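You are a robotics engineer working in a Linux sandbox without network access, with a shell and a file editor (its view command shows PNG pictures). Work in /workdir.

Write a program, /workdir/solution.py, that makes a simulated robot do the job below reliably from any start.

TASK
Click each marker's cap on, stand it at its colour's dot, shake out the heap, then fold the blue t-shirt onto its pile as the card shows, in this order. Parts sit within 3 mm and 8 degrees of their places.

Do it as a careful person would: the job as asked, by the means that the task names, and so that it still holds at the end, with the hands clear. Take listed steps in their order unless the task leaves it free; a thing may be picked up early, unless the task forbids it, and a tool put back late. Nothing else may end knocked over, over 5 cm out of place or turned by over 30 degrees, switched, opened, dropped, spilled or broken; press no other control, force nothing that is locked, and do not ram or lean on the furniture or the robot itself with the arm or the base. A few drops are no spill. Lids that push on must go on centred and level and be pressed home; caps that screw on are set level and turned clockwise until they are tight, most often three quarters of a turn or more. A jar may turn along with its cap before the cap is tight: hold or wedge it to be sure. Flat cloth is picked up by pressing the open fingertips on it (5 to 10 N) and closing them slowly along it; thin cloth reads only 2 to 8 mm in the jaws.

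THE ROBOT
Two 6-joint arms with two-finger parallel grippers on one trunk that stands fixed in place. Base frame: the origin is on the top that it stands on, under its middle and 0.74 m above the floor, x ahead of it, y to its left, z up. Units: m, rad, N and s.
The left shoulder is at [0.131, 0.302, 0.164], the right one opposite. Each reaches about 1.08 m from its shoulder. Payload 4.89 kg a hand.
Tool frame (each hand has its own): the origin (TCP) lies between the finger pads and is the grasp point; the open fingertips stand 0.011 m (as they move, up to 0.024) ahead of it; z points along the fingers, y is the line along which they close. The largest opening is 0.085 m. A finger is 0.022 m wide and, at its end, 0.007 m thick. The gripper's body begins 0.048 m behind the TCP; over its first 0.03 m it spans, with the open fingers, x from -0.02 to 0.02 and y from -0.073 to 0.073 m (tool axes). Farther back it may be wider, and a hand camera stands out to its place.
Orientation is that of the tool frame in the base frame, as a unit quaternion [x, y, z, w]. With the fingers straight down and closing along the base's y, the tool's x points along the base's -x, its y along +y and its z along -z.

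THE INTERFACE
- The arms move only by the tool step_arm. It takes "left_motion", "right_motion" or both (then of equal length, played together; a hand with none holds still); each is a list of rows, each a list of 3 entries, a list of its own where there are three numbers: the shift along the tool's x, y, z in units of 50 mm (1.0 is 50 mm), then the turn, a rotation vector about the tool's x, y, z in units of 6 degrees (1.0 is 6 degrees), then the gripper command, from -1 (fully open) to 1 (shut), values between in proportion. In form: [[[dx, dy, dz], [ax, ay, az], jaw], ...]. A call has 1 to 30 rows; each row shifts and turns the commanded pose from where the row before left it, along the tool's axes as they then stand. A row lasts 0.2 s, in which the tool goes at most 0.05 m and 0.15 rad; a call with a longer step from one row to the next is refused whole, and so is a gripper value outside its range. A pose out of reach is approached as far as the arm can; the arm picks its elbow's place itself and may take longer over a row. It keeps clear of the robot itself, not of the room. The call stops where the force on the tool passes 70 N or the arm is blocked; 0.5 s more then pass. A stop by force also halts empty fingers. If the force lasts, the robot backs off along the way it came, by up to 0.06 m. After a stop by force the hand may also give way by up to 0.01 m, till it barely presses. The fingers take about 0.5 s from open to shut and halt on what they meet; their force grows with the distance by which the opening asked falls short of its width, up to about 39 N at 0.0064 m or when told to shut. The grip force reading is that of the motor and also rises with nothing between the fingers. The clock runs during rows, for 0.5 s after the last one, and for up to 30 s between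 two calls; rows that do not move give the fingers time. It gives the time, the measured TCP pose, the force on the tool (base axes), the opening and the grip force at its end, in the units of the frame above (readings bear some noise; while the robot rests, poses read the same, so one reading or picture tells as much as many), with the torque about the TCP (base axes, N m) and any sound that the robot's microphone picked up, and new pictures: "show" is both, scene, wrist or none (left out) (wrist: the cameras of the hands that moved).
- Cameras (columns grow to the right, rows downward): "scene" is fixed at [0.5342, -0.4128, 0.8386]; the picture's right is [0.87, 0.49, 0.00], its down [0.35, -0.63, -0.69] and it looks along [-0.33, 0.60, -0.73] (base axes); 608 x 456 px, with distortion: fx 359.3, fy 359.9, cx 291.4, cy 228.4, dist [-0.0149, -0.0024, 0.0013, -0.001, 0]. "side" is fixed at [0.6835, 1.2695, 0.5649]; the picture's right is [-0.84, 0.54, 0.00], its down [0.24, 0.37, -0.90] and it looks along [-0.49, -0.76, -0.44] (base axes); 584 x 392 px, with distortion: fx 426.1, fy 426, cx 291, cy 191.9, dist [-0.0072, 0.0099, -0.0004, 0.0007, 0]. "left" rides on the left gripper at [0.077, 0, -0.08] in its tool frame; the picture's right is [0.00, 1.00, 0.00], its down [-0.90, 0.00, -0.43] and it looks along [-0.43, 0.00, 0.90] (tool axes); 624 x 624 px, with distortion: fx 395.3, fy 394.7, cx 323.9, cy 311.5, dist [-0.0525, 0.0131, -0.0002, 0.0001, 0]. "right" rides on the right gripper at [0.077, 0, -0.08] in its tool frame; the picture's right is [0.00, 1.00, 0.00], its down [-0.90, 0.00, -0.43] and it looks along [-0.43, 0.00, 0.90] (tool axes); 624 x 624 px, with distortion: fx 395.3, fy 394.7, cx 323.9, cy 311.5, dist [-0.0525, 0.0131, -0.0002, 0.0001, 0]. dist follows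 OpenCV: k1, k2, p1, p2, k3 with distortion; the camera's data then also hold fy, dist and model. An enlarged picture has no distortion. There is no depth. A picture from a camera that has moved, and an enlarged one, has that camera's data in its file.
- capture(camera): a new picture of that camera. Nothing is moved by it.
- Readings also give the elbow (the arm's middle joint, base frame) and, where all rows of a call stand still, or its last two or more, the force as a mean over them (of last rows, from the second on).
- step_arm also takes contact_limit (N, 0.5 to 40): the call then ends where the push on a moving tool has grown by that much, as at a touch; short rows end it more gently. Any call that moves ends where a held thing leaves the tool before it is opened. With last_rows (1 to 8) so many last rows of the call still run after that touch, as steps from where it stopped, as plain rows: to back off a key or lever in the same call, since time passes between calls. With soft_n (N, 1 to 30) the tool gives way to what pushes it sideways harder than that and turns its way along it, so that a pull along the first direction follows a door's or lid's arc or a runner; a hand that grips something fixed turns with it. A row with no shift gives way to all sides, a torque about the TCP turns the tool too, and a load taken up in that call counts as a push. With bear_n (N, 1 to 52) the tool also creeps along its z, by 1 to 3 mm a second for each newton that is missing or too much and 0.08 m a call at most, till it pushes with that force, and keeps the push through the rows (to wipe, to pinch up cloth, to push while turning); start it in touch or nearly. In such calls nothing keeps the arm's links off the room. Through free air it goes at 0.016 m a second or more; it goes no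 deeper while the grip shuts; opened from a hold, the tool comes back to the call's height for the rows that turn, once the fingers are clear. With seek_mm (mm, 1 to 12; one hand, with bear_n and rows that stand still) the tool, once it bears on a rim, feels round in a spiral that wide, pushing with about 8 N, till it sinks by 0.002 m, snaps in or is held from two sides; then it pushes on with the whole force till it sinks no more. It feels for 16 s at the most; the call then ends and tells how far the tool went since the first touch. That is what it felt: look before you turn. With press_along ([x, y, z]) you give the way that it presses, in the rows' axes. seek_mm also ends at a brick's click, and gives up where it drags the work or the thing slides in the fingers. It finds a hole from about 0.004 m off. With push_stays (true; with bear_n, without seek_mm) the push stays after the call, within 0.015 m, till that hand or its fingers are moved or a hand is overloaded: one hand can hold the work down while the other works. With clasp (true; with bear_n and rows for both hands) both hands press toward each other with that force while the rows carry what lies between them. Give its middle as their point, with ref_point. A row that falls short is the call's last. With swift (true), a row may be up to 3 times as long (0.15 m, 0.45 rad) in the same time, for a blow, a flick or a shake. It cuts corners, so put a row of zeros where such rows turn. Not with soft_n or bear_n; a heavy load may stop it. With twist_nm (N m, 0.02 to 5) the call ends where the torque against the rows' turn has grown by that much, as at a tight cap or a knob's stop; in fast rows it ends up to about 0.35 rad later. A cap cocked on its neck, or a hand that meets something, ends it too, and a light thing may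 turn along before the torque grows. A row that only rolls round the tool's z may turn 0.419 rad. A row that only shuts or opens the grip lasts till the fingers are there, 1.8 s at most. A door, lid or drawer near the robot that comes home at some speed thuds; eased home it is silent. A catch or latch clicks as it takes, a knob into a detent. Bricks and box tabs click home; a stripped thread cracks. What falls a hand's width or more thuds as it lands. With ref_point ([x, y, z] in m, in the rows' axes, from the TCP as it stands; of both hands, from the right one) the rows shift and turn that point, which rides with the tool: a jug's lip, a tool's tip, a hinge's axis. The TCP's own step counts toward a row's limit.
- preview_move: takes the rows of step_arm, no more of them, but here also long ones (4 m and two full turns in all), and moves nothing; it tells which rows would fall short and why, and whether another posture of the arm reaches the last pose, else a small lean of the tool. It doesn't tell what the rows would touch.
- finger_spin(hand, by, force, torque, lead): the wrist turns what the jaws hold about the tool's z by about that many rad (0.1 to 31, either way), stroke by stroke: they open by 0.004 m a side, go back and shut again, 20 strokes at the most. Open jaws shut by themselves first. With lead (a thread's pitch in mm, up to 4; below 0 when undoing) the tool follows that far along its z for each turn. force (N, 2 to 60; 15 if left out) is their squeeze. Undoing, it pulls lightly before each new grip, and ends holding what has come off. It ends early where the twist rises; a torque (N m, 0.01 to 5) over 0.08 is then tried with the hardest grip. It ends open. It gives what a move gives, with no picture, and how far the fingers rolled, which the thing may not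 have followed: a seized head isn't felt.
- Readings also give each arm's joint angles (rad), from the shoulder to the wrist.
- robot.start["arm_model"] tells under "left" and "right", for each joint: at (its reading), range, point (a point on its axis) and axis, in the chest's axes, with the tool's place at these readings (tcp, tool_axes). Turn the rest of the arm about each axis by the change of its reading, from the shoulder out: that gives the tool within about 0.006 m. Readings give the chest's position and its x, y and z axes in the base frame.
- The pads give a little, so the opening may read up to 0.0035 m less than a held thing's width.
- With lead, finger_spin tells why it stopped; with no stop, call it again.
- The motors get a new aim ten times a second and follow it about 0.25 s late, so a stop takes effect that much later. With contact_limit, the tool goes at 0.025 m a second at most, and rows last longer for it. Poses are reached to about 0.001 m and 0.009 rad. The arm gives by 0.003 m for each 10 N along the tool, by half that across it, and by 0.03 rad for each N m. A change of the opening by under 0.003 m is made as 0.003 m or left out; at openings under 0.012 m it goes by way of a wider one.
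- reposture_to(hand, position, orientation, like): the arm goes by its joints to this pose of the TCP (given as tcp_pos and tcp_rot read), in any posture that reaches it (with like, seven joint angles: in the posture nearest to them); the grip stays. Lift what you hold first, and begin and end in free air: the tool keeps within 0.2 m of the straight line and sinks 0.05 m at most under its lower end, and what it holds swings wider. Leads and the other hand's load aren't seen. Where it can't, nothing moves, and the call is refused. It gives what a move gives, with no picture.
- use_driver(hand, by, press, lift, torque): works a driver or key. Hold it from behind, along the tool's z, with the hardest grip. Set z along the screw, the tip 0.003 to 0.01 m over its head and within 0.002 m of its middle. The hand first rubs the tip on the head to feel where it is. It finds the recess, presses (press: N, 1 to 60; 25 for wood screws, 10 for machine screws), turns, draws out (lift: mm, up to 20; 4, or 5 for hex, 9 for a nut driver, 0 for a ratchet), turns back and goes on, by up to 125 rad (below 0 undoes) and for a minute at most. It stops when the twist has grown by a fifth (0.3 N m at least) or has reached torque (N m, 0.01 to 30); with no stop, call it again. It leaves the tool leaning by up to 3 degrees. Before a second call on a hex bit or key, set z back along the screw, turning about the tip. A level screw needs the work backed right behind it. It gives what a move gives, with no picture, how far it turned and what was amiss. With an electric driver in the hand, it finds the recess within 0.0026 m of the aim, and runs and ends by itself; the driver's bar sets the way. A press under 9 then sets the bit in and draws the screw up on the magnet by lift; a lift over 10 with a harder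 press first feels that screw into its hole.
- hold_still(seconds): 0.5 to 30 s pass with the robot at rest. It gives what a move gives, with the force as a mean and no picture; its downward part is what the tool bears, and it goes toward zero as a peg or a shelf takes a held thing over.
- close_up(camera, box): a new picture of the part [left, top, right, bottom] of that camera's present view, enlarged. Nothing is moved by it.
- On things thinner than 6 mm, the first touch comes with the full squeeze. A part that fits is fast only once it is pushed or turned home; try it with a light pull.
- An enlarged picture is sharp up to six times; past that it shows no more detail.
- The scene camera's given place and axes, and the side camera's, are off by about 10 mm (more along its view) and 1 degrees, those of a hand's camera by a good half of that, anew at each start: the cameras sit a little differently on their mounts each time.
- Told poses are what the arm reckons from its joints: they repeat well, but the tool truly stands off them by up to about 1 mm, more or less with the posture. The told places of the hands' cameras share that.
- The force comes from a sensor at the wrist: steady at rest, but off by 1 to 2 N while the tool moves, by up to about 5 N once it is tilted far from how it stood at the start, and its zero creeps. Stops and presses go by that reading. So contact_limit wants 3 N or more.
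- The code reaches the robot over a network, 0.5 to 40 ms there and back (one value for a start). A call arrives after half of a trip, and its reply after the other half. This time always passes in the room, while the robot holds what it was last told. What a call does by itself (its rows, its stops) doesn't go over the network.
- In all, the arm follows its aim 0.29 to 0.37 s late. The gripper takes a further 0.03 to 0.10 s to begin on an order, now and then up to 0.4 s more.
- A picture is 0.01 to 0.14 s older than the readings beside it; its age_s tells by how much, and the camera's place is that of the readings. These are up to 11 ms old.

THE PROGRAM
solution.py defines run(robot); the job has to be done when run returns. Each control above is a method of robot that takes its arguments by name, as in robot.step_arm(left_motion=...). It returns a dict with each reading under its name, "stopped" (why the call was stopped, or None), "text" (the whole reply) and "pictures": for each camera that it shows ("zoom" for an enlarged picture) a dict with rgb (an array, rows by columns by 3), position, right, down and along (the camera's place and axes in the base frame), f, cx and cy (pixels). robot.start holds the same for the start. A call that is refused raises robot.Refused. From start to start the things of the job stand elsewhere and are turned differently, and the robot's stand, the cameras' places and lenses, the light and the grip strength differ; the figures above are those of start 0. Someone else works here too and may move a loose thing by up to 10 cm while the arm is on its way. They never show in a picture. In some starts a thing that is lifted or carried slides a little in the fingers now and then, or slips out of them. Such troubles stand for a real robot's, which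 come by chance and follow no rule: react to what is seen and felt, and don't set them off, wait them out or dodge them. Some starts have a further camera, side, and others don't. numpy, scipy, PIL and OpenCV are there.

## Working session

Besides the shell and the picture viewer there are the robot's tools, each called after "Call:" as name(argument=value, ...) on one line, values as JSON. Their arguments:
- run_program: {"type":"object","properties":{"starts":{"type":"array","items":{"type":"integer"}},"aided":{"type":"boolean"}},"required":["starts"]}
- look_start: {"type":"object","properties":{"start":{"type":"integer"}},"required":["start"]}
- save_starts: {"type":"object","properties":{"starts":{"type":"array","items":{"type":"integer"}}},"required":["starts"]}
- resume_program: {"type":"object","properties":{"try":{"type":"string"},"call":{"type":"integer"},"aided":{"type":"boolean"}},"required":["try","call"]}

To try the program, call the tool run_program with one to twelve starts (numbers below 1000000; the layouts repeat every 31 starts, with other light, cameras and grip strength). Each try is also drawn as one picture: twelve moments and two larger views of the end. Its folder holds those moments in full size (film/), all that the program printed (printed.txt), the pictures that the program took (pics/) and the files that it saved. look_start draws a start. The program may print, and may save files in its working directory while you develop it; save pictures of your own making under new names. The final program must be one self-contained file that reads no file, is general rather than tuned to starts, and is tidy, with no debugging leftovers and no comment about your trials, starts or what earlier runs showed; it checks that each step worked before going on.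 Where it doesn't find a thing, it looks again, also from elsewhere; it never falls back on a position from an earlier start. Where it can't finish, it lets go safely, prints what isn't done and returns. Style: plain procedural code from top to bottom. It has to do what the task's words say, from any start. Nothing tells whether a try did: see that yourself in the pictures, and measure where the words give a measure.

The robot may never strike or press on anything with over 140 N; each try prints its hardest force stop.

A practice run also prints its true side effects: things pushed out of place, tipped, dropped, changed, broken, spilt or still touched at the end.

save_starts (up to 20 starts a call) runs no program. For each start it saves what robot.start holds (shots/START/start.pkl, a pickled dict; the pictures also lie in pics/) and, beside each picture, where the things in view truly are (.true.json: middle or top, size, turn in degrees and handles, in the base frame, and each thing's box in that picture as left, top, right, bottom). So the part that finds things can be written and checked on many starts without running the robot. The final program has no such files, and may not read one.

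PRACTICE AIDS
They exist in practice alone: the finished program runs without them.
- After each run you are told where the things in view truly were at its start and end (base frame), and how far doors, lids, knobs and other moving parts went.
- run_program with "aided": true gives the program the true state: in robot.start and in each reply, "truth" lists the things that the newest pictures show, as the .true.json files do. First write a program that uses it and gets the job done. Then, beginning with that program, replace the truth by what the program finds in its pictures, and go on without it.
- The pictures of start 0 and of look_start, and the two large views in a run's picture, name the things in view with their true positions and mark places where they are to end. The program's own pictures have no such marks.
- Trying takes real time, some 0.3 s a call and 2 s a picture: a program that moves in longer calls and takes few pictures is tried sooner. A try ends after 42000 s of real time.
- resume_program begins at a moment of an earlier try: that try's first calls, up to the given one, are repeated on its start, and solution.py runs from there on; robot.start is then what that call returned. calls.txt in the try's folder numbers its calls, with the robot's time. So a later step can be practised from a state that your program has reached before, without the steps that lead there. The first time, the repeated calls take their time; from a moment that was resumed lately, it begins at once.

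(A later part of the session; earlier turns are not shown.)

```bash
cd /workdir && cat src/dbg.py src/m1.py src/b1.py src/cloth.py
```

```text
import time as _time, os as _os, re as _re, builtins as _b
_T0 = _time.time()
_m = _re.search(r"start(\d+)", _os.getcwd())
START = int(_m.group(1)) if _m else int(_os.environ.get("START", 0))
np.set_printoptions(precision=3, suppress=True, linewidth=200)
_LOG = open("log.txt", "w") if _m else None


def print(*a, **k):
    _b.print(*a, file=_LOG, flush=True)


def say(tag=""):
    r = S["last"]
    print(f"[{tag}] t={r['time']} wall={_time.time() - _T0:.0f}", *[f"| {h[0]} {np.round(r[h + '_tcp_pos'], 3).tolist()} F{r[h + '_contact_force']} w{r[h + '_gripper_width']:.4f}" for h in HANDS])


def shot(*cams):
    out = None
    for c in cams:
        r = S["robot"].capture(camera=c)
        for t in r.get("truth") or []:
            if t["name"] == "blue t-shirt":
                out = t
    if out:
        print("   truth", out["own_corners"], out["neck"], out["lies_open"], out["top_z"])
    return out


_call = call


def call(name, **kw):
    r = _call(name, **kw)
    extra = [l for l in r["text"].splitlines() if not _re.match(r"(time|left_|right_|chest|stopped in row|left joints|right joints|head pan|stops so far)", l)]
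    if extra and _LOG:
        print("   ##", name, " | ".join(extra)[:300], [np.round(np.r_[r[h + "_tcp_pos"], r[h + "_tcp_rot"]], 3).tolist() for h in HANDS] if "meet" in r["text"] else "")
    return r


import pickle as _pickle
_count = [0]
_snap = snap
TRUTH = [None]


def snap(hand, tag=""):
    r = S["robot"].capture(camera=hand)
    v = view(r["pictures"][hand], hand)
    t = [t for t in r.get("truth") or [] if t["name"] == "blue t-shirt"]
    TRUTH[0] = t[0] if t else None
    v["truth"] = r.get("truth")
    if tag:
        _count[0] += 1
        if t:
            print("   truth", tag, t[0].get("own_corners"), t[0].get("neck"), t[0].get("lies_open"), t[0].get("top_z"))
        if _LOG:
            _pickle.dump(dict(v=v, truth=TRUTH[0], shift=S["shift"], poses={h: pose(h) for h in HANDS}, all=r.get("truth")), open(f"v{_count[0]:02d}_{tag}.pkl", "wb"))
    return v


def fake_markers():
    for colour in COLOURS:
        S["rods"][colour, "standing"] = dict(kind="standing", colour=colour, length=0.142, centre=at(S["dots"][colour] - 0.0283 * X, 0.088), axis=Z)


def quick_setup():
    if _LOG:
        set_up_cameras()
    else:
        T = {t["name"]: t for t in S["robot"].start["truth"]}
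        S["shift"] = at(np.array(T["class board"]["centre"][:2]) - [0.285, -0.002], 0)
        S["table"] = np.array([[-0.33, -0.63], [0.52, 0.80]]) + S["shift"][:2]
        S["dots"] = {c: vec(0.1475, 0.048 + 0.04 * k, 0.049) + S["shift"] for k, c in enumerate(COLOURS)}
        park("left"); park("right")
    fake_markers()


def keep(tag, views):
    _count[0] += 1
    t = TRUTH[0]
    say(tag)
    if t:
        print("   truth", tag, {k: v for k, v in t.items() if k not in ("name", "box", "centre")})
    if _LOG:
        _pickle.dump(dict(views=views, v=views[0], truth=t, shift=S["shift"], mount=S["mount"], poses={h: pose(h) for h in HANDS}), open(f"v{_count[0]:02d}_{tag}.pkl", "wb"))


def resume_setup(path):
    d = _pickle.load(open("/workdir/runs/" + path, "rb"))
    S["shift"] = d["shift"]
    S["table"] = np.array([[-0.33, -0.63], [0.52, 0.80]]) + S["shift"][:2]
    for v in d["views"]:
        place, axes = v["told"]
        S["mount"][v["hand"]] = np.r_[axes.T @ (v["place"] - place), cv2.Rodrigues(axes.T @ v["axes"])[0].ravel()]
    S["mount"].update(d.get("mount", {}))
    S["dots"] = {c: vec(0.1475, 0.048 + 0.04 * k, 0.049) + S["shift"] for k, c in enumerate(COLOURS)}
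    fake_markers()
    pretend_slid()
    for h in HANDS:
        S["jaw"][h] = 1.0 if opening(h) < 0.012 else jaw_of(opening(h))


def pretend_slid():
    S["block moved"] = -Y * max(0, S["shift"][1] - 0.01 - S["shift"][0] / 3)
    for rod in S["rods"].values():
        rod["centre"] = rod["centre"] + S["block moved"]


_FILM = []


def film(tag, cams=HANDS, box=(130, 190, 520, 580)):
    if not _LOG or not cams:
        return
    for c in sorted(cams, key=str):
        if c in HANDS:
            im = S["robot"].capture(camera=c)["pictures"][c]["rgb"][box[1]:box[3], box[0]:box[2]]
        else:
            im = S["robot"].close_up(camera=c[0], box=list(c[1]))["pictures"]["zoom"]["rgb"]
        im = cv2.resize(np.ascontiguousarray(im[:, :, ::-1]), (260, 260), interpolation=cv2.INTER_AREA)
        cv2.putText(im, f"{tag} {c[0]}"[:30], (3, 14), 0, 0.45, (0, 255, 255), 1)
        _FILM.append(im)
    n = 6
    rows = _FILM + [np.zeros_like(_FILM[0])] * (-len(_FILM) % n)
    cv2.imwrite("sheet.png", np.vstack([np.hstack(rows[i:i + n]) for i in range(0, len(rows), n)]))


RUN = int(_re.search(r"runs/(\d+)", _os.getcwd()).group(1)) if _m else int(_os.environ.get("RUN", 0))


def old_map(path, z=0.003):
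    resume_setup(path)
    return cloth_map(_pickle.load(open("/workdir/runs/" + path, "rb"))["views"], z)


def guarded(f):
    try:
        f()
    except Exception as e:
        import traceback
        print("CRASH", traceback.format_exc()[-700:])
        say("end")


def truth(tag, hand="left"):
    snap(hand)
    t = TRUTH[0]
    print("   truth", tag, *(f"{h[0]} {tip_of(h)} {lean_of(h).round()}" for h in HANDS), *([t["own_corners"][:2], t["neck"], t["top_z"]] if t else []))


def oblique():
    approach({"right": lookout("right", vec(0.35, 0.081, 0.06) + S["shift"], 0.36, (100, 120, 80), ASIDE, (65, 55))})
    v = snap("right")
    if _LOG:
        cv2.imwrite("oblique.png", v["rgb"][:, :, ::-1])


def more_views(tag):
    views = []
    for heading, tilt in [(180, 25), (150, 12), (105, 25)]:
        approach({"right": lookout("right", vec(0.35, 0.081, 0.06) + S["shift"], 0.33, (heading, heading + 15), ASIDE, (tilt, tilt + 10))})
        views.append(glance("right", False))
    keep(tag, views)


def failed(e):
    import traceback
    print("STUCK", e, [f.name for f in traceback.extract_tb(e.__traceback__)][1:], S["last"]["time"])


def true_rods(tag):
    r = S["robot"].capture(camera="scene")
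    print("   true", tag, *[f"{t['name']} {t['centre']} {t.get('tilt')}" for t in r.get("truth") or [] if "marker" in t["name"]], sep=" | ")


def run(robot):
    begin(robot)
    def job():
        set_up_cameras()
        place_markers()
        travel("left", *ASIDE, high=0.12)
        slide_block(np.zeros(3))
        print("RESULT", [c for c in COLOURS if not stands(c)], S["last"]["time"])
    guarded(job)


def run(robot):
    global V
    begin(robot)
    V = {"slide": (4, 7)[START % 2], "heap": (188, 197), "bulge": 0.05, "time": 290}
    if START in (1, 6):
        V["heap"] = (60 * START, 60 * START + 1)
    S["dice"] = np.random.default_rng(START)
    def job():
        quick_setup()
        pretend_slid()
        try:
            fold_shirt()
        except Stuck:
            inspect()
    guarded(job)


FILM = set()  #D
LAYER = 0.0008
LEANS = np.array([(heading, tilt) for heading in range(0, 360, 20) for tilt in (-30, -15, 0, 15, 30, 45, 58)], float)


def fingers_at(point, R, width=0.0):
    """The tool's place at which the lowest edge of the fingertips is at the point."""
    return np.array(point, float) - R[..., 2] * tip_ahead(width) + R[..., 0] * 0.011 * np.clip(R[..., 2:, 0] / 0.25, -1, 1)


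def tip_of(hand):
    p, R = pose(hand)
    return p - fingers_at(np.zeros(3), R, opening(hand))


def lean_of(hand):
    R = pose(hand)[1]
    return np.array([math.atan2(-R[0, 1], R[1, 1]) / DEG + 180, math.asin(R[2, 0]) / DEG])


def options(hand, point, leans, sway):
    """The poses with these leans that bring the fingertips to the point and leave the arm room."""
    R = sway @ Rot.from_euler("ZY", leans * [1, -1], degrees=True).as_matrix() @ tool()
    p = fingers_at(point, R)
    roll, margin, spheres = arm(hand, p, R)
    table = {"p": p, "R": R, "roll": roll, "spheres": spheres, "free": gaps(margin, spheres), "lean": leans}
    return {key: column[table["free"] > 0.003] for key, column in table.items()}


def cramp(gap):
    return (np.maximum(0.03 - gap, 0) / 0.012) ** 4


def plan(given, closing=None, slant=0.0, spacing=0.09):
    """Legs of tool poses that take each hand's fingertips along its track, with room for both arms. A track's points are (x, y, z)
    or (x, y, z, degrees by which the hand has turned). The hands go on from where they are; or, given the ways in which their fingers
    should close at the second point, they begin at the first."""
    tracks = {h: np.array([np.r_[point, 0][:4] for point in [tip_of(h)] * (closing is None) + list(t)]) for h, t in given.items()}
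    lengths = np.max([np.linalg.norm(np.diff(t, axis=0) * [1, 1, 1, 0.002], axis=1) for t in tracks.values()], axis=0)
    marks = np.r_[0, np.cumsum(np.maximum(np.ceil(lengths / spacing), 1))].astype(int)
    points = {h: np.transpose([np.interp(np.arange(marks[-1] + 1), marks, column) for column in t.T]) for h, t in tracks.items()}
    stages, total = [], 0
    for k in range(marks[-1] + 1):
        stage, cost = {}, {}
        for hand in HANDS:
            if hand not in tracks or (k == 0 and closing is None):
                p, R = pose(hand)
                roll, _, spheres = arm(hand, p[None], R[None])
                stage[hand] = {"p": p[None], "R": R[None], "roll": roll, "spheres": spheres, "free": np.ones(1), "lean": lean_of(hand)[None], "turned": 0}
            else:
                first = lean_of(hand)[0] if closing is None else math.atan2(closing[hand][1], closing[hand][0]) / DEG + 90
                sway = spin(np.cross(Z, closing[hand]), slant) if closing and k <= marks[1] else np.eye(3)
                stage[hand] = options(hand, points[hand][k, :3], LEANS + [first + points[hand][k, 3], 0], sway) | {"turned": points[hand][k, 3]}
            if not len(stage[hand]["p"]):
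                raise Stuck("an arm can't reach the shirt")
            cost[hand] = cramp(stage[hand]["free"]) + 0.3 * (stage[hand]["lean"][:, 1] / 30) ** 2
            if hand in tracks and k > 0:
                cost[hand] = cost[hand] + 8 * np.sin((stage[hand]["lean"][:, 0] - first - points[hand][k, 3]) * DEG) ** 2
            if k == marks[1] and hand in (closing or ()):
                cost[hand] = cost[hand] + 2 * (stage[hand]["lean"][:, 1] / 30) ** 2 + 20 * np.cross(stage[hand]["R"][:, :, 1], closing[hand])[:, 2] ** 2
        gap = np.array([apart(spheres, stage["right"]["spheres"]) for spheres in stage["left"]["spheres"]])
        here = cost["left"][:, None] + cost["right"] + cramp(gap) + 1e6 * (gap < 0.003) * (k > 0 or closing is not None)
        for hand in HANDS * (k > 0):
            now, before = stage[hand], stages[-1][hand]
            change = np.abs((now["lean"] - before["lean"][:, None] - [now["turned"] - before["turned"], 0] + 180) % 360 - 180) / [20, 15]
            jump = (change.max(-1) > 1.6) | (np.abs(now["roll"] - before["roll"][:, None]) > 2)
            ways = total[:, None, :] + (2 * (change ** 2).sum(-1) + 1e6 * jump)[:, :, None]
            now["from"], total = ways.argmin(0).T, ways.min(0).T
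        total = total + here
        stages.append(stage)
    i, j = np.unravel_index(total.argmin(), total.shape)
    poses = []
    for stage in stages[::-1]:
        poses.insert(0, {h: (stage[h]["p"][n], stage[h]["R"][n]) for h, n in zip(HANDS, (i, j))})
        if "from" in stage["left"]:
            j = stage["right"]["from"][i, j]
            i = stage["left"]["from"][j, i]
    between = [arm(h, *stacked([q for a, b in zip(poses, poses[1:]) for q in line(a[h], b[h], 3)]))[2] for h in HANDS]
    if spacing > 0.04 and (total.min() >= 1e6 or apart(*between).min() < 0.003):
        return plan(given, closing, slant, 0.03)
    if total.min() >= 1e6:
        raise Stuck("the arms have no room for a move with the shirt")
    S["plan cost"] = total.min()  #D
    return [[{h: stop[h] for h in tracks} for stop in poses[a:b]] for a, b in zip(np.r_[0, marks[:-1] + 1], marks + 1)][closing is None:]


def follow(legs, step=0.048, **kw):
    """Plays planned legs with the shirt in hand."""
    reply = go(*sum(legs, []), step=step, **kw)
    if any(opening(h) < LAYER for h in legs[0][0]):
        raise Stuck("the shirt slipped out of the fingers")
    return reply


def stroked(track, stroke):
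    """The track with two more points: to stroke the edge flat once it is let go, and to rise from it."""
    end = np.r_[track[-1], 0][:4]
    return list(track) + [end + np.r_[stroke, 0], end + np.r_[stroke + 0.07 * Z, 0]]


def lay(legs, step=0.035):
    """Carries the shirt along all but the last two legs, opens the fingers and goes on along those."""
    *carry, stroke, rise = legs
    follow(carry, step)
    film("over", FILM)  #D
    opened = {h: (0.7 * p + 0.3 * stroke[-1][h][0], R, 0.028) for h, (p, R) in carry[-1][-1].items()}
    go(opened | {"rows": 3}, stroke[-1] | {"step": 0.012}, *rise)


def press(poses, width, push):
    """Lowers the open fingertips to these poses and presses them on the cloth."""
    go(*({h: (p + 0.011 / R[2, 2] * R[:, 2] + above * Z, R, width) for h, (p, R) in poses.items()} | {"step": step} for above, step in [(0.016, 0.035), (0, 0.009)]))
    go({h: pose(h) for h in poses} | {"rows": 3}, bear_n=push)


def slide(moves):
    """Presses on the cloth and draws it along the table; each hand has its spot, its shift and the way along which its fingers stand."""
    hover, down, _ = plan({h: [spot + 0.07 * Z, spot, spot + shift] for h, (spot, shift, _) in moves.items()}, {h: way for h, (_, _, way) in moves.items()})
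    approach({h: (p, R, 0.02) for h, (p, R) in hover[0].items()})
    press(down[-1], 0.02, V["slide"])
    go({h: (pose(h)[0] + shift, pose(h)[1]) for h, (_, shift, _) in moves.items()}, step=0.008, bear_n=V["slide"])
    say("slide " + " ".join(f"{h[0]}{lean_of(h).round()} {moves[h][1][:2]}" for h in moves))  #D
    release(0.02, moves)


def take(closing, width, layers):
    """Closes the fingertips along the cloth on which they press. A thick edge is pinned by the inner finger
    while the outer one sweeps it up; the hand then leans so that the outer one stays down."""
    film("on", FILM & set(closing))  #D
    widths, thickness = np.r_[np.linspace(width, 0.015, 2 + int(width / 0.0125)), 0, 0], layers * LAYER
    steps, rows = -np.diff(np.maximum(widths, thickness)) * (layers > 4), {}
    for hand, out in closing.items():
        R, S["jaw"][hand] = pose(hand)[1], 1.0
        turn = R.T @ np.cross(Z, out) * thickness * (1 / 0.024 - 1 / width) / (width - thickness) / (6 * DEG)
        rows[hand + "_motion"] = [[(-R.T @ out * step / 2 / 0.05).tolist(), (turn * step).tolist(), jaw_of(w)] for step, w in zip(steps, widths[1:])]
    call("step_arm", **rows, bear_n=10)
    film("took", FILM & set(closing))  #D


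def pinch(tracks, closing, width=0.028, layers=2):
    """Pinches so many layers at the cloth's edge, at the first point of each hand's track, and farther in if it gets too few.
    The fingers close along the given ways out of the cloth. Gives the legs that are planned from there on."""
    hover, down, *legs = plan({h: [t[0] + 0.07 * Z] + t for h, t in tracks.items()}, closing, (layers > 2) * layers * LAYER / max(width, 0.048))
    approach({h: (p, R, width) for h, (p, R) in hover[0].items()})
    for farther in (0, 0.004, 0.009):
        wide = min(width + farther, OPEN)
        if farther:
            release(0.02, closing)
        press({h: (down[-1][h][0] - farther * out, down[-1][h][1]) for h, out in closing.items()}, wide, 10)
        take(closing, wide, layers)
        say("pinch " + " ".join(f"{h[0]}{lean_of(h).round()}" for h in tracks) + f" cost {S['plan cost']:.0f}")  #D
        closing = {h: out for h, out in closing.items() if opening(h) < (0.65 * layers + 0.4) * LAYER}
        if not closing:
            return legs
    raise Stuck("the fingers didn't get hold of the shirt")


def release(width, hands):
    go({h: (*pose(h), width) for h in hands} | {"rows": 3}, {h: (pose(h)[0] + 0.05 * (tip_of(h)[2] < 0.12) * Z, pose(h)[1]) for h in hands} | {"step": 0.026})


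def shake(hands, size, n):
    now = {h: pose(h) for h in hands}
    follow([[{h: (p - Z * down, R) for h, (p, R) in now.items()} for down in [size, 0] * n + [0, 0]]], step=0.14, swift=True)
```

```bash
cd /workdir && cat src/shirt.py
```

```text
HALF_WIDTH, NECK, GRIP_LINE = 0.101, 0.476, 0.412
PILE, PILE_HALF = vec(0.35, 0.081, 0.05), np.array([0.122, 0.1075])


def inspect(z=0.003):
    """The shirt on the table, seen by both hands' cameras; None if it isn't there."""
    approach({"left": lookout("left", vec(0.31, 0.53, 0) + S["shift"], 0.62, (270, 300, 240, 330), rest()), "right": (*rest(), OPEN)})
    views = [glance("left")]
    approach({"left": ASIDE, "right": lookout("right", vec(0.31, 0.38, 0) + S["shift"], 0.48, (100, 120, 80, 140), ASIDE)})
    views.append(glance("right"))
    keep(S.get("tag", "table"), views)  #D
    return cloth_map(views, z)


def pile_view(z, distance, heading, tilt):
    middle = at(PILE + S["shift"] + S["pile moved"], z)
    approach({"left": ASIDE, "right": lookout("right", middle, distance, heading + np.array([0, 20, -20, 40]), ASIDE, (tilt, tilt + 10, tilt + 25))})
    return glance("right", False)


def inspect_pile(z):
    """The pile, and what lies on it, from straight above."""
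    views = [pile_view(PILE[2], 0.40, 120, 15)]
    keep("pile" if z > 0.05 else "bare", views)  #D
    m = cloth_map(views, z, (-np.inf, boxes()[0, 1, 1] + 0.03))
    if m is None:
        raise Stuck("the pile isn't found")
    return m


def find_pile():
    """The pile's middle, the way in which its collars point and where its print lies."""
    m = inspect_pile(0.047)
    (x, y), _, angle = cv2.minAreaRect((m["points"] * 1000).astype(np.float32))
    S["pile"], S["print"] = vec(x / 1000, y / 1000, (135 + (angle + 45) % 90) * DEG), find_print(m)
    S["pile moved"] = at(S["pile"] - PILE - S["shift"], 0)
    print("pile", S["pile moved"], S["pile"][2] / DEG, _, in_shirt(S["pile"], S["print"]))  #D


def pile_top():
    """A grid of points on the top of the pile, in rows from its folds to its collars."""
    views = [pile_view(0.06, 0.33, heading, tilt) for heading, tilt in [(105, 25), (135, 8), (180, 25)]]
    keep("stereo", views)  #D
    grid = on_shirt(S["pile"], *np.mgrid[-0.10:0.10:0.001, -0.08:0.08:0.001])
    return grid + relief(views, grid)[..., None] * Z


def ways(lie):
    """The directions up the shirt and to its right."""
    return flat(lie[2]), flat(lie[2] - math.pi / 2)


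def on_table(spot):
    return np.minimum(spot, at(S["table"][1] - 0.012, 0))


def edge_at(m, point, way, depth=0.007):
    """The spot so deep inside the shirt's outline on a line through the point, on the side to which the way leads."""
    points = at(point, 0) + np.arange(-0.06, 0.06, 0.001)[:, None] * way
    inside = np.flatnonzero(read(m, "outside", points) < 0)
    return points[inside.max(initial=0)] - depth * way


def corner_at(m, point, way, within):
    """The point of the shirt near this one that lies farthest along a way."""
    near = m["points"][np.linalg.norm(m["points"] - point[:2], axis=1) < within]
    if not len(near):
        raise Stuck("the shirt's corner isn't where it should be")
    return at(near[(near @ way[:2]).argmax()], 0)


def end_hold(m, end):
    """A spot just inside this end of the shirt, and the way out from it."""
    out = unit(end - at(m["points"][np.linalg.norm(m["points"] - end[:2], axis=1) < 0.035].mean(0), 0) + 1e-4 * X)
    return on_table(end - 0.008 * out), out


def hem_hold(m, lie, side):
    up, out = ways(lie)[0], side * ways(lie)[1]
    return on_table(edge_at(m, corner_at(m, on_shirt(lie, 0, 0.17 * side), out - up, 0.1) + 0.016 * up, out))


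def cuff_hold(m, lie, side, u):
    """A spot on the cuff, so far up the shirt, and the way out from it."""
    out = on_shirt((0, 0, lie[2]), -0.575, 0.818 * side)
    return on_table(edge_at(m, on_shirt(lie, u, side * (0.21 + 0.7 * (u - 0.268))), out)), out


def clear_of_shoulder(spots):
    """The shift along the table that brings these spots out from under the left shoulder."""
    return max(0.0, *(0.3 - spot[0] for spot in spots)) * X + 0.05 * Z


def hanging_length():
    """How far the shirt hangs down from the left hand."""
    top = tip_of("left")
    approach({"right": lookout("right", at(top, 0.3), 0.5, (90, 75, 105), None, (80, 70, 60))})
    v = glance("right")
    keep("hang", [v])  #D
    heights, across = np.arange(top[2] - 0.15, 0.03, -0.004), unit(np.cross(top - v["place"], Z))
    grid = at(top, 0) + heights[:, None, None] * Z + np.arange(-0.16, 0.16, 0.004)[:, None] * across
    labels, count = ndimage.label(ndimage.binary_opening(is_blue(warp(v, grid)) & (warp(v, grid, v["hidden"]) == 0), iterations=2))
    if not count:
        raise Stuck("the shirt doesn't hang from the hand")
    return top[2] - heights[(labels == 1 + np.bincount(labels.ravel())[1:].argmax()).any(1)].min()


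def over_the_edge(span, z):
    edge, y = S["table"][1, 0], max(0.24, 0.26 + S["shift"][1])
    return {"right": vec(edge + 0.04, y, z), "left": vec(edge + 0.02, y + span, z)}


def shake_out(spot, out):
    """Shakes the shirt from this spot, takes its lowest corner with the right hand, shakes it between both and draws it onto the table."""
    edge, dy = S["table"][1, 0], max(S["shift"][1], 0)
    tail, way = vec(edge - 0.125, 0.30 + dy, 0), flat(110 * DEG)
    free = spot + (clear_of_shoulder([spot]) if spot[1] < 0.65 else 0.05 * Z)
    approach({"right": (*rest(), OPEN)})
    follow(pinch({"left": [spot, free, at(free, 0.3), at((free + tail) / 2 + 0.07 * X, 0.6), at(tail + 0.07 * way, 0.66)]}, {"left": out}, 0.03))
    S["lifted"] = True
    shake(["left"], 0.10, 3)
    length = hanging_length()
    drawn = min(0.40, length - 0.05)
    follow(plan({"left": [at(tail, length + 0.02), at(tail + 0.10 * way, length - 0.06), at(tail + drawn * way, length + 0.07 - drawn)]}))
    approach({"right": lookout("right", tail + 0.08 * way, 0.35, (90, 110, 70))})
    views = [glance("right")]
    keep("tail", views)  #D
    m = cloth_map(views, 0.005)
    if m is None:
        raise Stuck("the shirt's lower end isn't seen")
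    spot, out = end_hold(m, corner_at(m, vec(1.35, tail[1], 0), -way, 1))
    slack = over_the_edge(length - 0.05, 0.37)
    pinch({"right": [spot, at(spot, 0.22), slack["right"]]}, {"right": out})
    follow(plan({h: [at(tip_of(h), max(0.22, tip_of(h)[2] + 0.05)), slack[h]] for h in HANDS}))
    follow(plan({"right": [slack["right"]], "left": [slack["left"] + 0.2 * Y]}), step=0.005, contact_limit=3)
    span = np.linalg.norm(tip_of("left") - tip_of("right")) - 0.012
    print("length", length, "span", span)  #D
    follow(plan({h: [p] for h, p in over_the_edge(span, 0.37).items()}))
    shake(HANDS, 0.09, 2)
    end = vec(edge - 0.18 + 0.27 * dy, 0.29 + 0.8 * dy, 0)
    rights = [over_the_edge(span, 0.14)["right"], at(end + 0.10 * X, 0.07), at(end, 0.012)]
    follow(plan({"right": rights, "left": [r + span * flat(angle * DEG) for r, angle in zip(rights, (93, 113, 134 + 45 * dy))]}))
    release(0.03, HANDS)


def best_lie():
    """Where the spread shirt fits best between the board, the left arm's foot and the table's edges."""
    edge = outline([1, -1])[0]

    def space(lie):
        points = on_shirt(lie, *edge.T)
        (x, y), near = S["table"][1] - points[:, :2].max(0), points[:, 1].min() - boxes()[0, 1, 1]
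        foot = np.hypot(points[:, 0] - ARM_BASE[0], points[:, 1] + ARM_BASE[1]).min() - 0.075
        return min(foot, (x + 0.035) / 2, (y + 0.07) / 3, near - 0.005, 0.015) - 0.01 * lie[1]

    return max((vec(S["table"][1, 0] - 0.008 - 0.17 * math.sin(angle * DEG), y, angle * DEG) for angle in range(92, 108, 2) for y in np.arange(0.24, 0.42, 0.01)), key=space)


def spread(m, lie, side):
    """Lifts the shirt by the hem corner and the sleeve of this side, shakes it and draws it flat over the table's front edge.
    Taken by its outer side, the shirt is turned over."""
    goal = best_lie()
    up, out = ways(goal)
    (cuff, off_cuff), hem = cuff_hold(m, lie, side, 0.345), hem_hold(m, lie, side)
    front, end = over_the_edge(0, 0.37)["right"], on_shirt(goal, 0.014, -0.16)
    stops = [(front, flat(93 * DEG), 90, 0), (at(front, 0.14), flat(95 * DEG), 90, 0), (at(end + 0.33 * out, 0.10), up, 60, 0),
             (at(end + 0.2 * out, 0.06), up, 25, 0), (at(end + 0.06 * out, 0.035), up, 8, 0.008), (at(end, 0.007), up, 0, 0.015)]
    tracks, turn = {}, (goal[2] - lie[2]) / DEG
    for hand, spot, far, turned in [("right", hem, 0, turn), ("left", cuff, 1, turn + 70 * (side > 0))]:
        points = [np.r_[p + far * ((0.365 - eased) * along + (0.075 + eased) * (math.sin(slope * DEG) * Z - math.cos(slope * DEG) * out)), turned * min(1, (k + 1) / 3)]
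                  for k, (p, along, slope, eased) in enumerate(stops)]
        free = spot + clear_of_shoulder([(hem + cuff) / 2])
        tracks[hand] = [spot, free, at(free + 0.03 * X, 0.22)] + stroked(points, -0.03 * out)
    legs = pinch(tracks, {"right": side * ways(lie)[1], "left": off_cuff})
    follow(legs[:3])
    shake(HANDS, 0.09, 2)
    lay(legs[3:], 0.048)


def smooth(m, lie):
    """Draws hem corners and shoulders that lie short of their places outward, which takes the pleats out."""
    up, right = ways(lie)
    for side in (1, -1):
        hem, seam, shoulder = np.maximum(read(m, "outside", on_shirt(lie, [0, 0.03, 0.455], np.array([0.14, 0.17, 0.115]) * side)), 0)
        shifts = {"right": seam * side * right - hem * up, "left": 1.1 * shoulder * up}
        ends = {"right": on_table(on_shirt(lie, 0.022, 0.01 + 0.128 * side)), "left": on_table(on_shirt(lie, 0.425, 0.115 * side))}
        if max(hem, seam, shoulder) > 0.008:
            slide({h: (ends[h] - shifts[h], shifts[h], side * right) for h in HANDS})


def find_heap():
    """A spot by which to lift the shirt from the shelf beside the table, and the way out from it."""
    looks = [(vec(x, 0.95, -0.04) + S["shift"], heading) for x, heading in [(0.02, 200), (0.2, 160), (-0.1, 240)]]
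    for _ in range(5):
        target, heading = looks.pop(0)
        approach({"left": lookout("left", target, 0.38, (heading, heading + 30, heading - 30), rest()), "right": (*rest(), OPEN)})
        views = [glance("left")]
        keep("heap", views)  #D
        m = cloth_map(views, -0.03, (S["table"][1, 1], np.inf))
        if m and np.linalg.norm(m["points"].mean(0) - target[:2]) < 0.06:
            out = flat(S["dice"].uniform(*V["heap"]) * DEG)
            return at(edge_at(m, at(m["points"].mean(0), 0) + 0.09 * out, out, 0.008), -0.04), out
        looks.insert(0 if m else len(looks), (at(m["points"].mean(0), -0.04) if m else target, heading))
    raise Stuck("the shirt isn't found")


def any_hold(m):
    """A spot by which to lift the shirt, and the way out from it: an end that lies on the table, else its top on the pile, else the heap's edge."""
    points = m["points"] if m else np.zeros((0, 2))
    clear = np.linalg.norm(points - ARM_BASE[:2] * [1, -1], axis=1) > 0.24
    free = points[clear & (points[:, 1] > boxes()[0, 1, 1] + 0.035) & (points < S["table"][1] - 0.01).all(1)]
    if len(free) * CELL ** 2 > 0.003:
        return end_hold(m, at(free[(free @ flat(S["dice"].normal(295, 25) * DEG)[:2]).argmax()], 0))
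    if S.get("lifted"):
        top = pile_top().reshape(-1, 3)
        if np.percentile(top[:, 2], 85) > PILE[2] + 0.008:
            return at(S["dice"].choice(top[top[:, 2] > PILE[2] + 0.008]), PILE[2] + 0.005), Y
    return find_heap()


def fold_side(m, lie, side):
    """Folds this side of the shirt, with its sleeve, onto the back; the inner side comes first. Gives the new map and lie."""
    up, out = ways(lie)[0], side * ways(lie)[1]
    (cuff, off_cuff), tracks = cuff_hold(m, lie, side, 0.33), {}
    for hand, spot, turn, pull, stroke in [("right", hem_hold(m, lie, side), 0, -0.004, -out), ("left", cuff, 70 * side, 0.008, off_cuff - 2 * (off_cuff @ out) * out)]:
        flap = side * in_shirt(lie, spot)[1] - HALF_WIDTH
        arc = [np.r_[spot - across * flap * out + pull * up + (0.007 * across + high * flap) * Z, turn * across / 2] for across, high in [(1, 0.85), (2, 0)]]
        tracks[hand] = [spot] + stroked(arc, 0.03 * stroke)
    legs = pinch(tracks, {"right": out, "left": off_cuff})
    if not attempt(lay, legs, 0.025):
        release(0.03, HANDS)
    S["tag"] = "one" if side < 0 else "strip"  #D
    m = inspect(0.005)
    if m is None:
        raise Stuck("the shirt isn't on the table")
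    lie, misses = refine(m, lie, np.clip(outline([1, -1])[0], [-1, -HALF_WIDTH], [1, HALF_WIDTH if side > 0 else 1]))
    print("check", side, lie, f"{agreement(misses, 0.008):.2f} {agreement(misses, 0.015):.2f} {np.nanmin(misses):.3f} {np.nanmax(misses):.3f}")  #D
    if agreement(misses, 0.015) < 0.8 or np.nanmin(misses) < -0.02:
        raise Stuck("a side's fold isn't straight")
    return m, lie


def look_at_collar(lie):
    """Where the middle of the strip is at the level of its neck, as seen by the hands that hold up its hem."""
    views = sorted((glance(h, False) for h in HANDS), key=lambda v: abs(in_shirt(lie, v["place"])[1]))
    keep("dragged", views)  #D
    m = cloth_map(views, 0.005, (boxes()[0, 1, 1] + 0.005, np.inf))
    seen, miss = find_collar(m, lie) if m else (lie, 1)
    print("collar", in_shirt(lie, on_shirt(seen, NECK, 0)), seen[2] / DEG, miss, TRUTH[0] and in_shirt(lie, TRUTH[0]["neck"]))  #D
    if miss > 0.004:
        raise Stuck("the collar isn't seen")
    lie = np.r_[on_shirt((*on_shirt(seen, NECK, 0)[:2], lie[2]), -NECK, 0)[:2], lie[2]]
    sides = [in_shirt(lie, edge_at(m, on_shirt(lie, 0.425, s * HALF_WIDTH), s * ways(lie)[1], 0))[1] for s in (-1, 1)]
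    print("sides", sides)  #D
    return on_shirt(lie, NECK, np.mean(sides) * (abs(np.ptp(sides) / 2 - HALF_WIDTH) < 0.012))


def fold_hem(m, lie):
    """Draws the strip by its hem corners till its upper half lies across the pile, where both hands reach it, and folds the hem up to the collar.
    It halts on the way to look at the collar against the table. Gives the shirt's lie."""
    (up, out), pile, sides = ways(lie), S["pile"], {"right": -1, "left": 1}
    closing = {h: unit(s * out - up) for h, s in sides.items()}
    spots = {h: corner_at(m, on_shirt(lie, 0, s * HALF_WIDTH), closing[h], 0.06) - 0.012 * closing[h] for h, s in sides.items()}
    skew, across = (spots["left"] - spots["right"]) @ up / 2, {h: in_shirt(lie, spot)[1] for h, spot in spots.items()}

    def lie_at(neck, angle):
        return np.r_[(neck - NECK * flat(angle))[:2], angle]

    def tracks(now, turned, steps):
        return {h: [np.r_[on_shirt(now, u + s * skew * math.cos(2 * yaw * DEG), across[h], z), turned - s * (yaw - steps[0][2])] for u, z, yaw in steps]
                for h, s in sides.items()}

    halt, top = lie_at(on_shirt(pile, 0, 0.235), pile[2] - 88 * DEG), [(0.14, 0.205, 18), (0.27, 0.235, 45)]
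    first = tracks(halt, (halt[2] - lie[2]) / DEG, [(0.35, 0.115, 0), (0.035, 0.12, 0), *top, (0.27, 0.075, 90), (0.27, 0.15, 90), (0.27, 0.075, 90)])
    follow(pinch({h: [spot, at(spot - 0.02 * up, 0.07)] + first[h] for h, spot in spots.items()}, closing, 0.03, 4)[:5], 0.035)
    neck, hem = look_at_collar(halt), on_shirt(halt, 0.035, 0)
    way, reach = unit(neck - hem), np.linalg.norm(neck - hem) + 0.013
    drawn = lie_at(neck - way * (in_shirt(pile, neck)[1] - 0.073) / (way @ ways(pile)[1]), math.atan2(way[1], way[0]))
    if abs(in_shirt(pile, on_shirt(drawn, NECK, 0))[0]) > 0.035:
        raise Stuck("the shirt would miss the pile")
    back = tracks(halt, 0, [*top[::-1], (0.035, 0.12, 0)])
    over = tracks(drawn, (drawn[2] - halt[2]) / DEG, [top[1], *top, (0.37, 0.15, 80), (GRIP_LINE + 0.015, 0.075, 90)])
    farther = np.r_[on_shirt(drawn, NECK - reach, 0) - hem, 0]
    lay(plan({h: stroked(back[h][1:] + [back[h][-1] + farther] + over[h][1:], 0.016 * (ways(drawn)[0] + s * ways(drawn)[1])) for h, s in sides.items()}), 0.03)
    inspect_pile(0.062)  #D
    print("neck off", TRUTH[0] and np.array(in_shirt(drawn, TRUTH[0]["neck"])) - [NECK, 0], drawn[2] / DEG, reach, skew, across)  #D
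    return drawn


def turn_onto_pile(lie):
    """Lifts the folded shirt by hem and shoulders together, turns it and lays it face up on the pile, its collar over the others."""
    up, pile, tracks = ways(lie)[0], S["pile"], {}
    turn, end = (pile[2] - math.pi - lie[2]) / DEG, 0.066
    for hand, w in (("left", 0.078), ("right", -0.078)):
        spot = on_shirt(lie, GRIP_LINE + 0.039, -w, PILE[2] + 0.002)
        turning = np.r_[on_shirt(pile, -0.07, -0.05, 0.30) + w * flat(lie[2] + (90 + turn / 2) * DEG), turn / 2]
        laying = [np.r_[on_shirt(pile, u, w, PILE[2] + z), turn] for u, z in [(-0.133, 0.24), (-0.133, 0.188), (-0.075, 0.16), (0.005, 0.098), (end, 0.021)]]
        tracks[hand] = [spot, at(spot - 0.11 * up, 0.17), at(spot - 0.16 * up, 0.29), turning] + stroked(laying, 0.068 * ways(pile)[0] - 0.008 * Z)
    FILM.update(HANDS)  #D
    legs = pinch(tracks, {h: up for h in HANDS}, 0.078, 8)
    follow(legs[:4], 0.035)
    truth("hang")  #D
    lay(legs[4:], 0.025)
    FILM.clear()  #D


def pat_down(spot):
    """Presses a bulge on the pile flat."""
    hover, down = plan({"right": [spot + 0.05 * Z, at(spot, PILE[2] + 0.006)]}, {"right": ways(S["pile"])[0]})
    approach({"right": (*hover[0]["right"], 0.025)})
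    press(down[-1], 0.025, 8)
    release(0.025, ["right"])


def check_pile(bulge):
    """Pats bulges down, and makes sure that the shirt covers the pile squarely and smoothly, with its print and collar on top."""
    inspect_pile(0.062)  #D
    for pats in (2, 1, 0):
        top = pile_top()
        heights, level = top[..., 2], np.median(top[..., 2])
        print("heights", level, heights.max(), np.unravel_index(heights.argmax(), heights.shape), "low", np.percentile(heights[:-25], 3), "collar", heights[-20:, 50:-50].mean())  #D
        if heights.max() - level < 0.014 or not pats:
            break
        pat_down(top[heights == heights.max()][0])
    m = inspect_pile(0.062)
    shown, beyond = find_print(m), (np.abs(in_shirt(S["pile"], m["points"])).max(1) - PILE_HALF).max()
    u, w = in_shirt(S["pile"], m["points"])  #D
    print("on pile", np.array([u.min(), u.max(), w.min(), w.max()]), shown is not None and shown - S["print"])  #D
    oblique()  #D
    if shown is None or np.abs(shown - S["print"]).max() > 0.028 or heights[-20:, 50:-50].mean() > level:
        raise Stuck("the shirt's front and collar don't show as they should")
    if beyond > 0.018 or np.percentile(heights[:-25], 3) < PILE[2] or heights.max() - level > bulge:
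        raise Stuck("the shirt doesn't lie neatly on the pile")


def put_shirt_down():
    """Drapes a shirt that is still in hand on the free part of the table."""
    hand, *others = [h for h in HANDS if S["jaw"][h] == 1 and opening(h) > LAYER / 2 and tip_of(h)[2] > 0.02] or [None]
    release(0.03, [h for h in HANDS if h != hand])
    if hand:
        middle = vec(S["table"][1, 0] - 0.15, 0.34 + max(S["shift"][1], 0), 0)
        attempt(approach, {"right": (*rest(), OPEN)} if hand == "left" else {"left": ASIDE})
        end = middle + (0.3 if hand == "left" else 0.03) * flat(105 * DEG)
        follow(plan({hand: [at(tip_of(hand), max(tip_of(hand)[2], 0.3)), at(middle, 0.58), at((middle + end) / 2, 0.25), at(end, 0.06)]}))


def next_step(m, done):
    """What the shirt needs next, from how it lies and from the steps that were done last, and what that step has to know."""
    if m:
        edge, out = outline([1, -1])
        lie, misses = match(m, edge, out)
        lying = ~np.isnan(misses) & (on_shirt(lie, *edge.T)[:, :2] < S["table"][1] + 0.015).all(1)
        flatness = (np.abs(misses[lying]) < 0.01).sum() / max(lying.sum(), 100) * (find_print(m) is None and abs(lie[2] / DEG - 100) < 15)
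        since = len(list(itertools.takewhile((smooth, fold).__contains__, done[::-1])))
        print("open", lie, best_lie(), f"{flatness:.2f} print {9.0 * (find_print(m) is not None)}", *[f"| {s} {l[2] / DEG:.0f} {agreement(e, 0.008):.2f}" for s in (1, -1) for l, e in [match(m, *side_piece(s))]])  #D
        if since < 3 and flatness > 0.87 - 0.02 * since:
            return fold, m, lie
        if since < 2 and flatness > 0.4 and misses[lying].max() < 0.07:
            return smooth, m, lie
        for side in (1, -1) * (list(itertools.takewhile(shake_out.__ne__, done[::-1])).count(spread) < 5):
            lie, misses = match(m, *side_piece(side))
            if agreement(misses, 0.008) > 0.675 - 0.075 * side and abs(lie[2] / DEG - 100) < 35:
                return spread, m, lie, side
    return shake_out, *any_hold(m)


def fold(m, lie):
    for side in (-1, 1):
        m, lie = fold_side(m, lie, side)
    find_pile()
    turn_onto_pile(fold_hem(m, lie))
    check_pile(V["bulge"])


def fold_shirt():
    find_pile()
    done, began = [], S["last"]["time"]
    for look in range(80):
        try:
            step, *facts = next_step(look and inspect(), done)
            done.append(step)
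            S["tag"] = {shake_out: "diag", spread: "flat", smooth: "flatter", fold: "x"}[step]  #D
            step(*facts)
            if step is fold:
                return
        except Stuck as e:
            import traceback  #D
            print("STUCK", e, [f.name for f in traceback.extract_tb(e.__traceback__)])  #D
            S["tag"] = "stuck"  #D
            attempt(put_shirt_down)
            attempt(release, 0.04, HANDS)
        if S["last"]["time"] > began + V["time"]:
            break
    raise Stuck("the shirt isn't folded")
```

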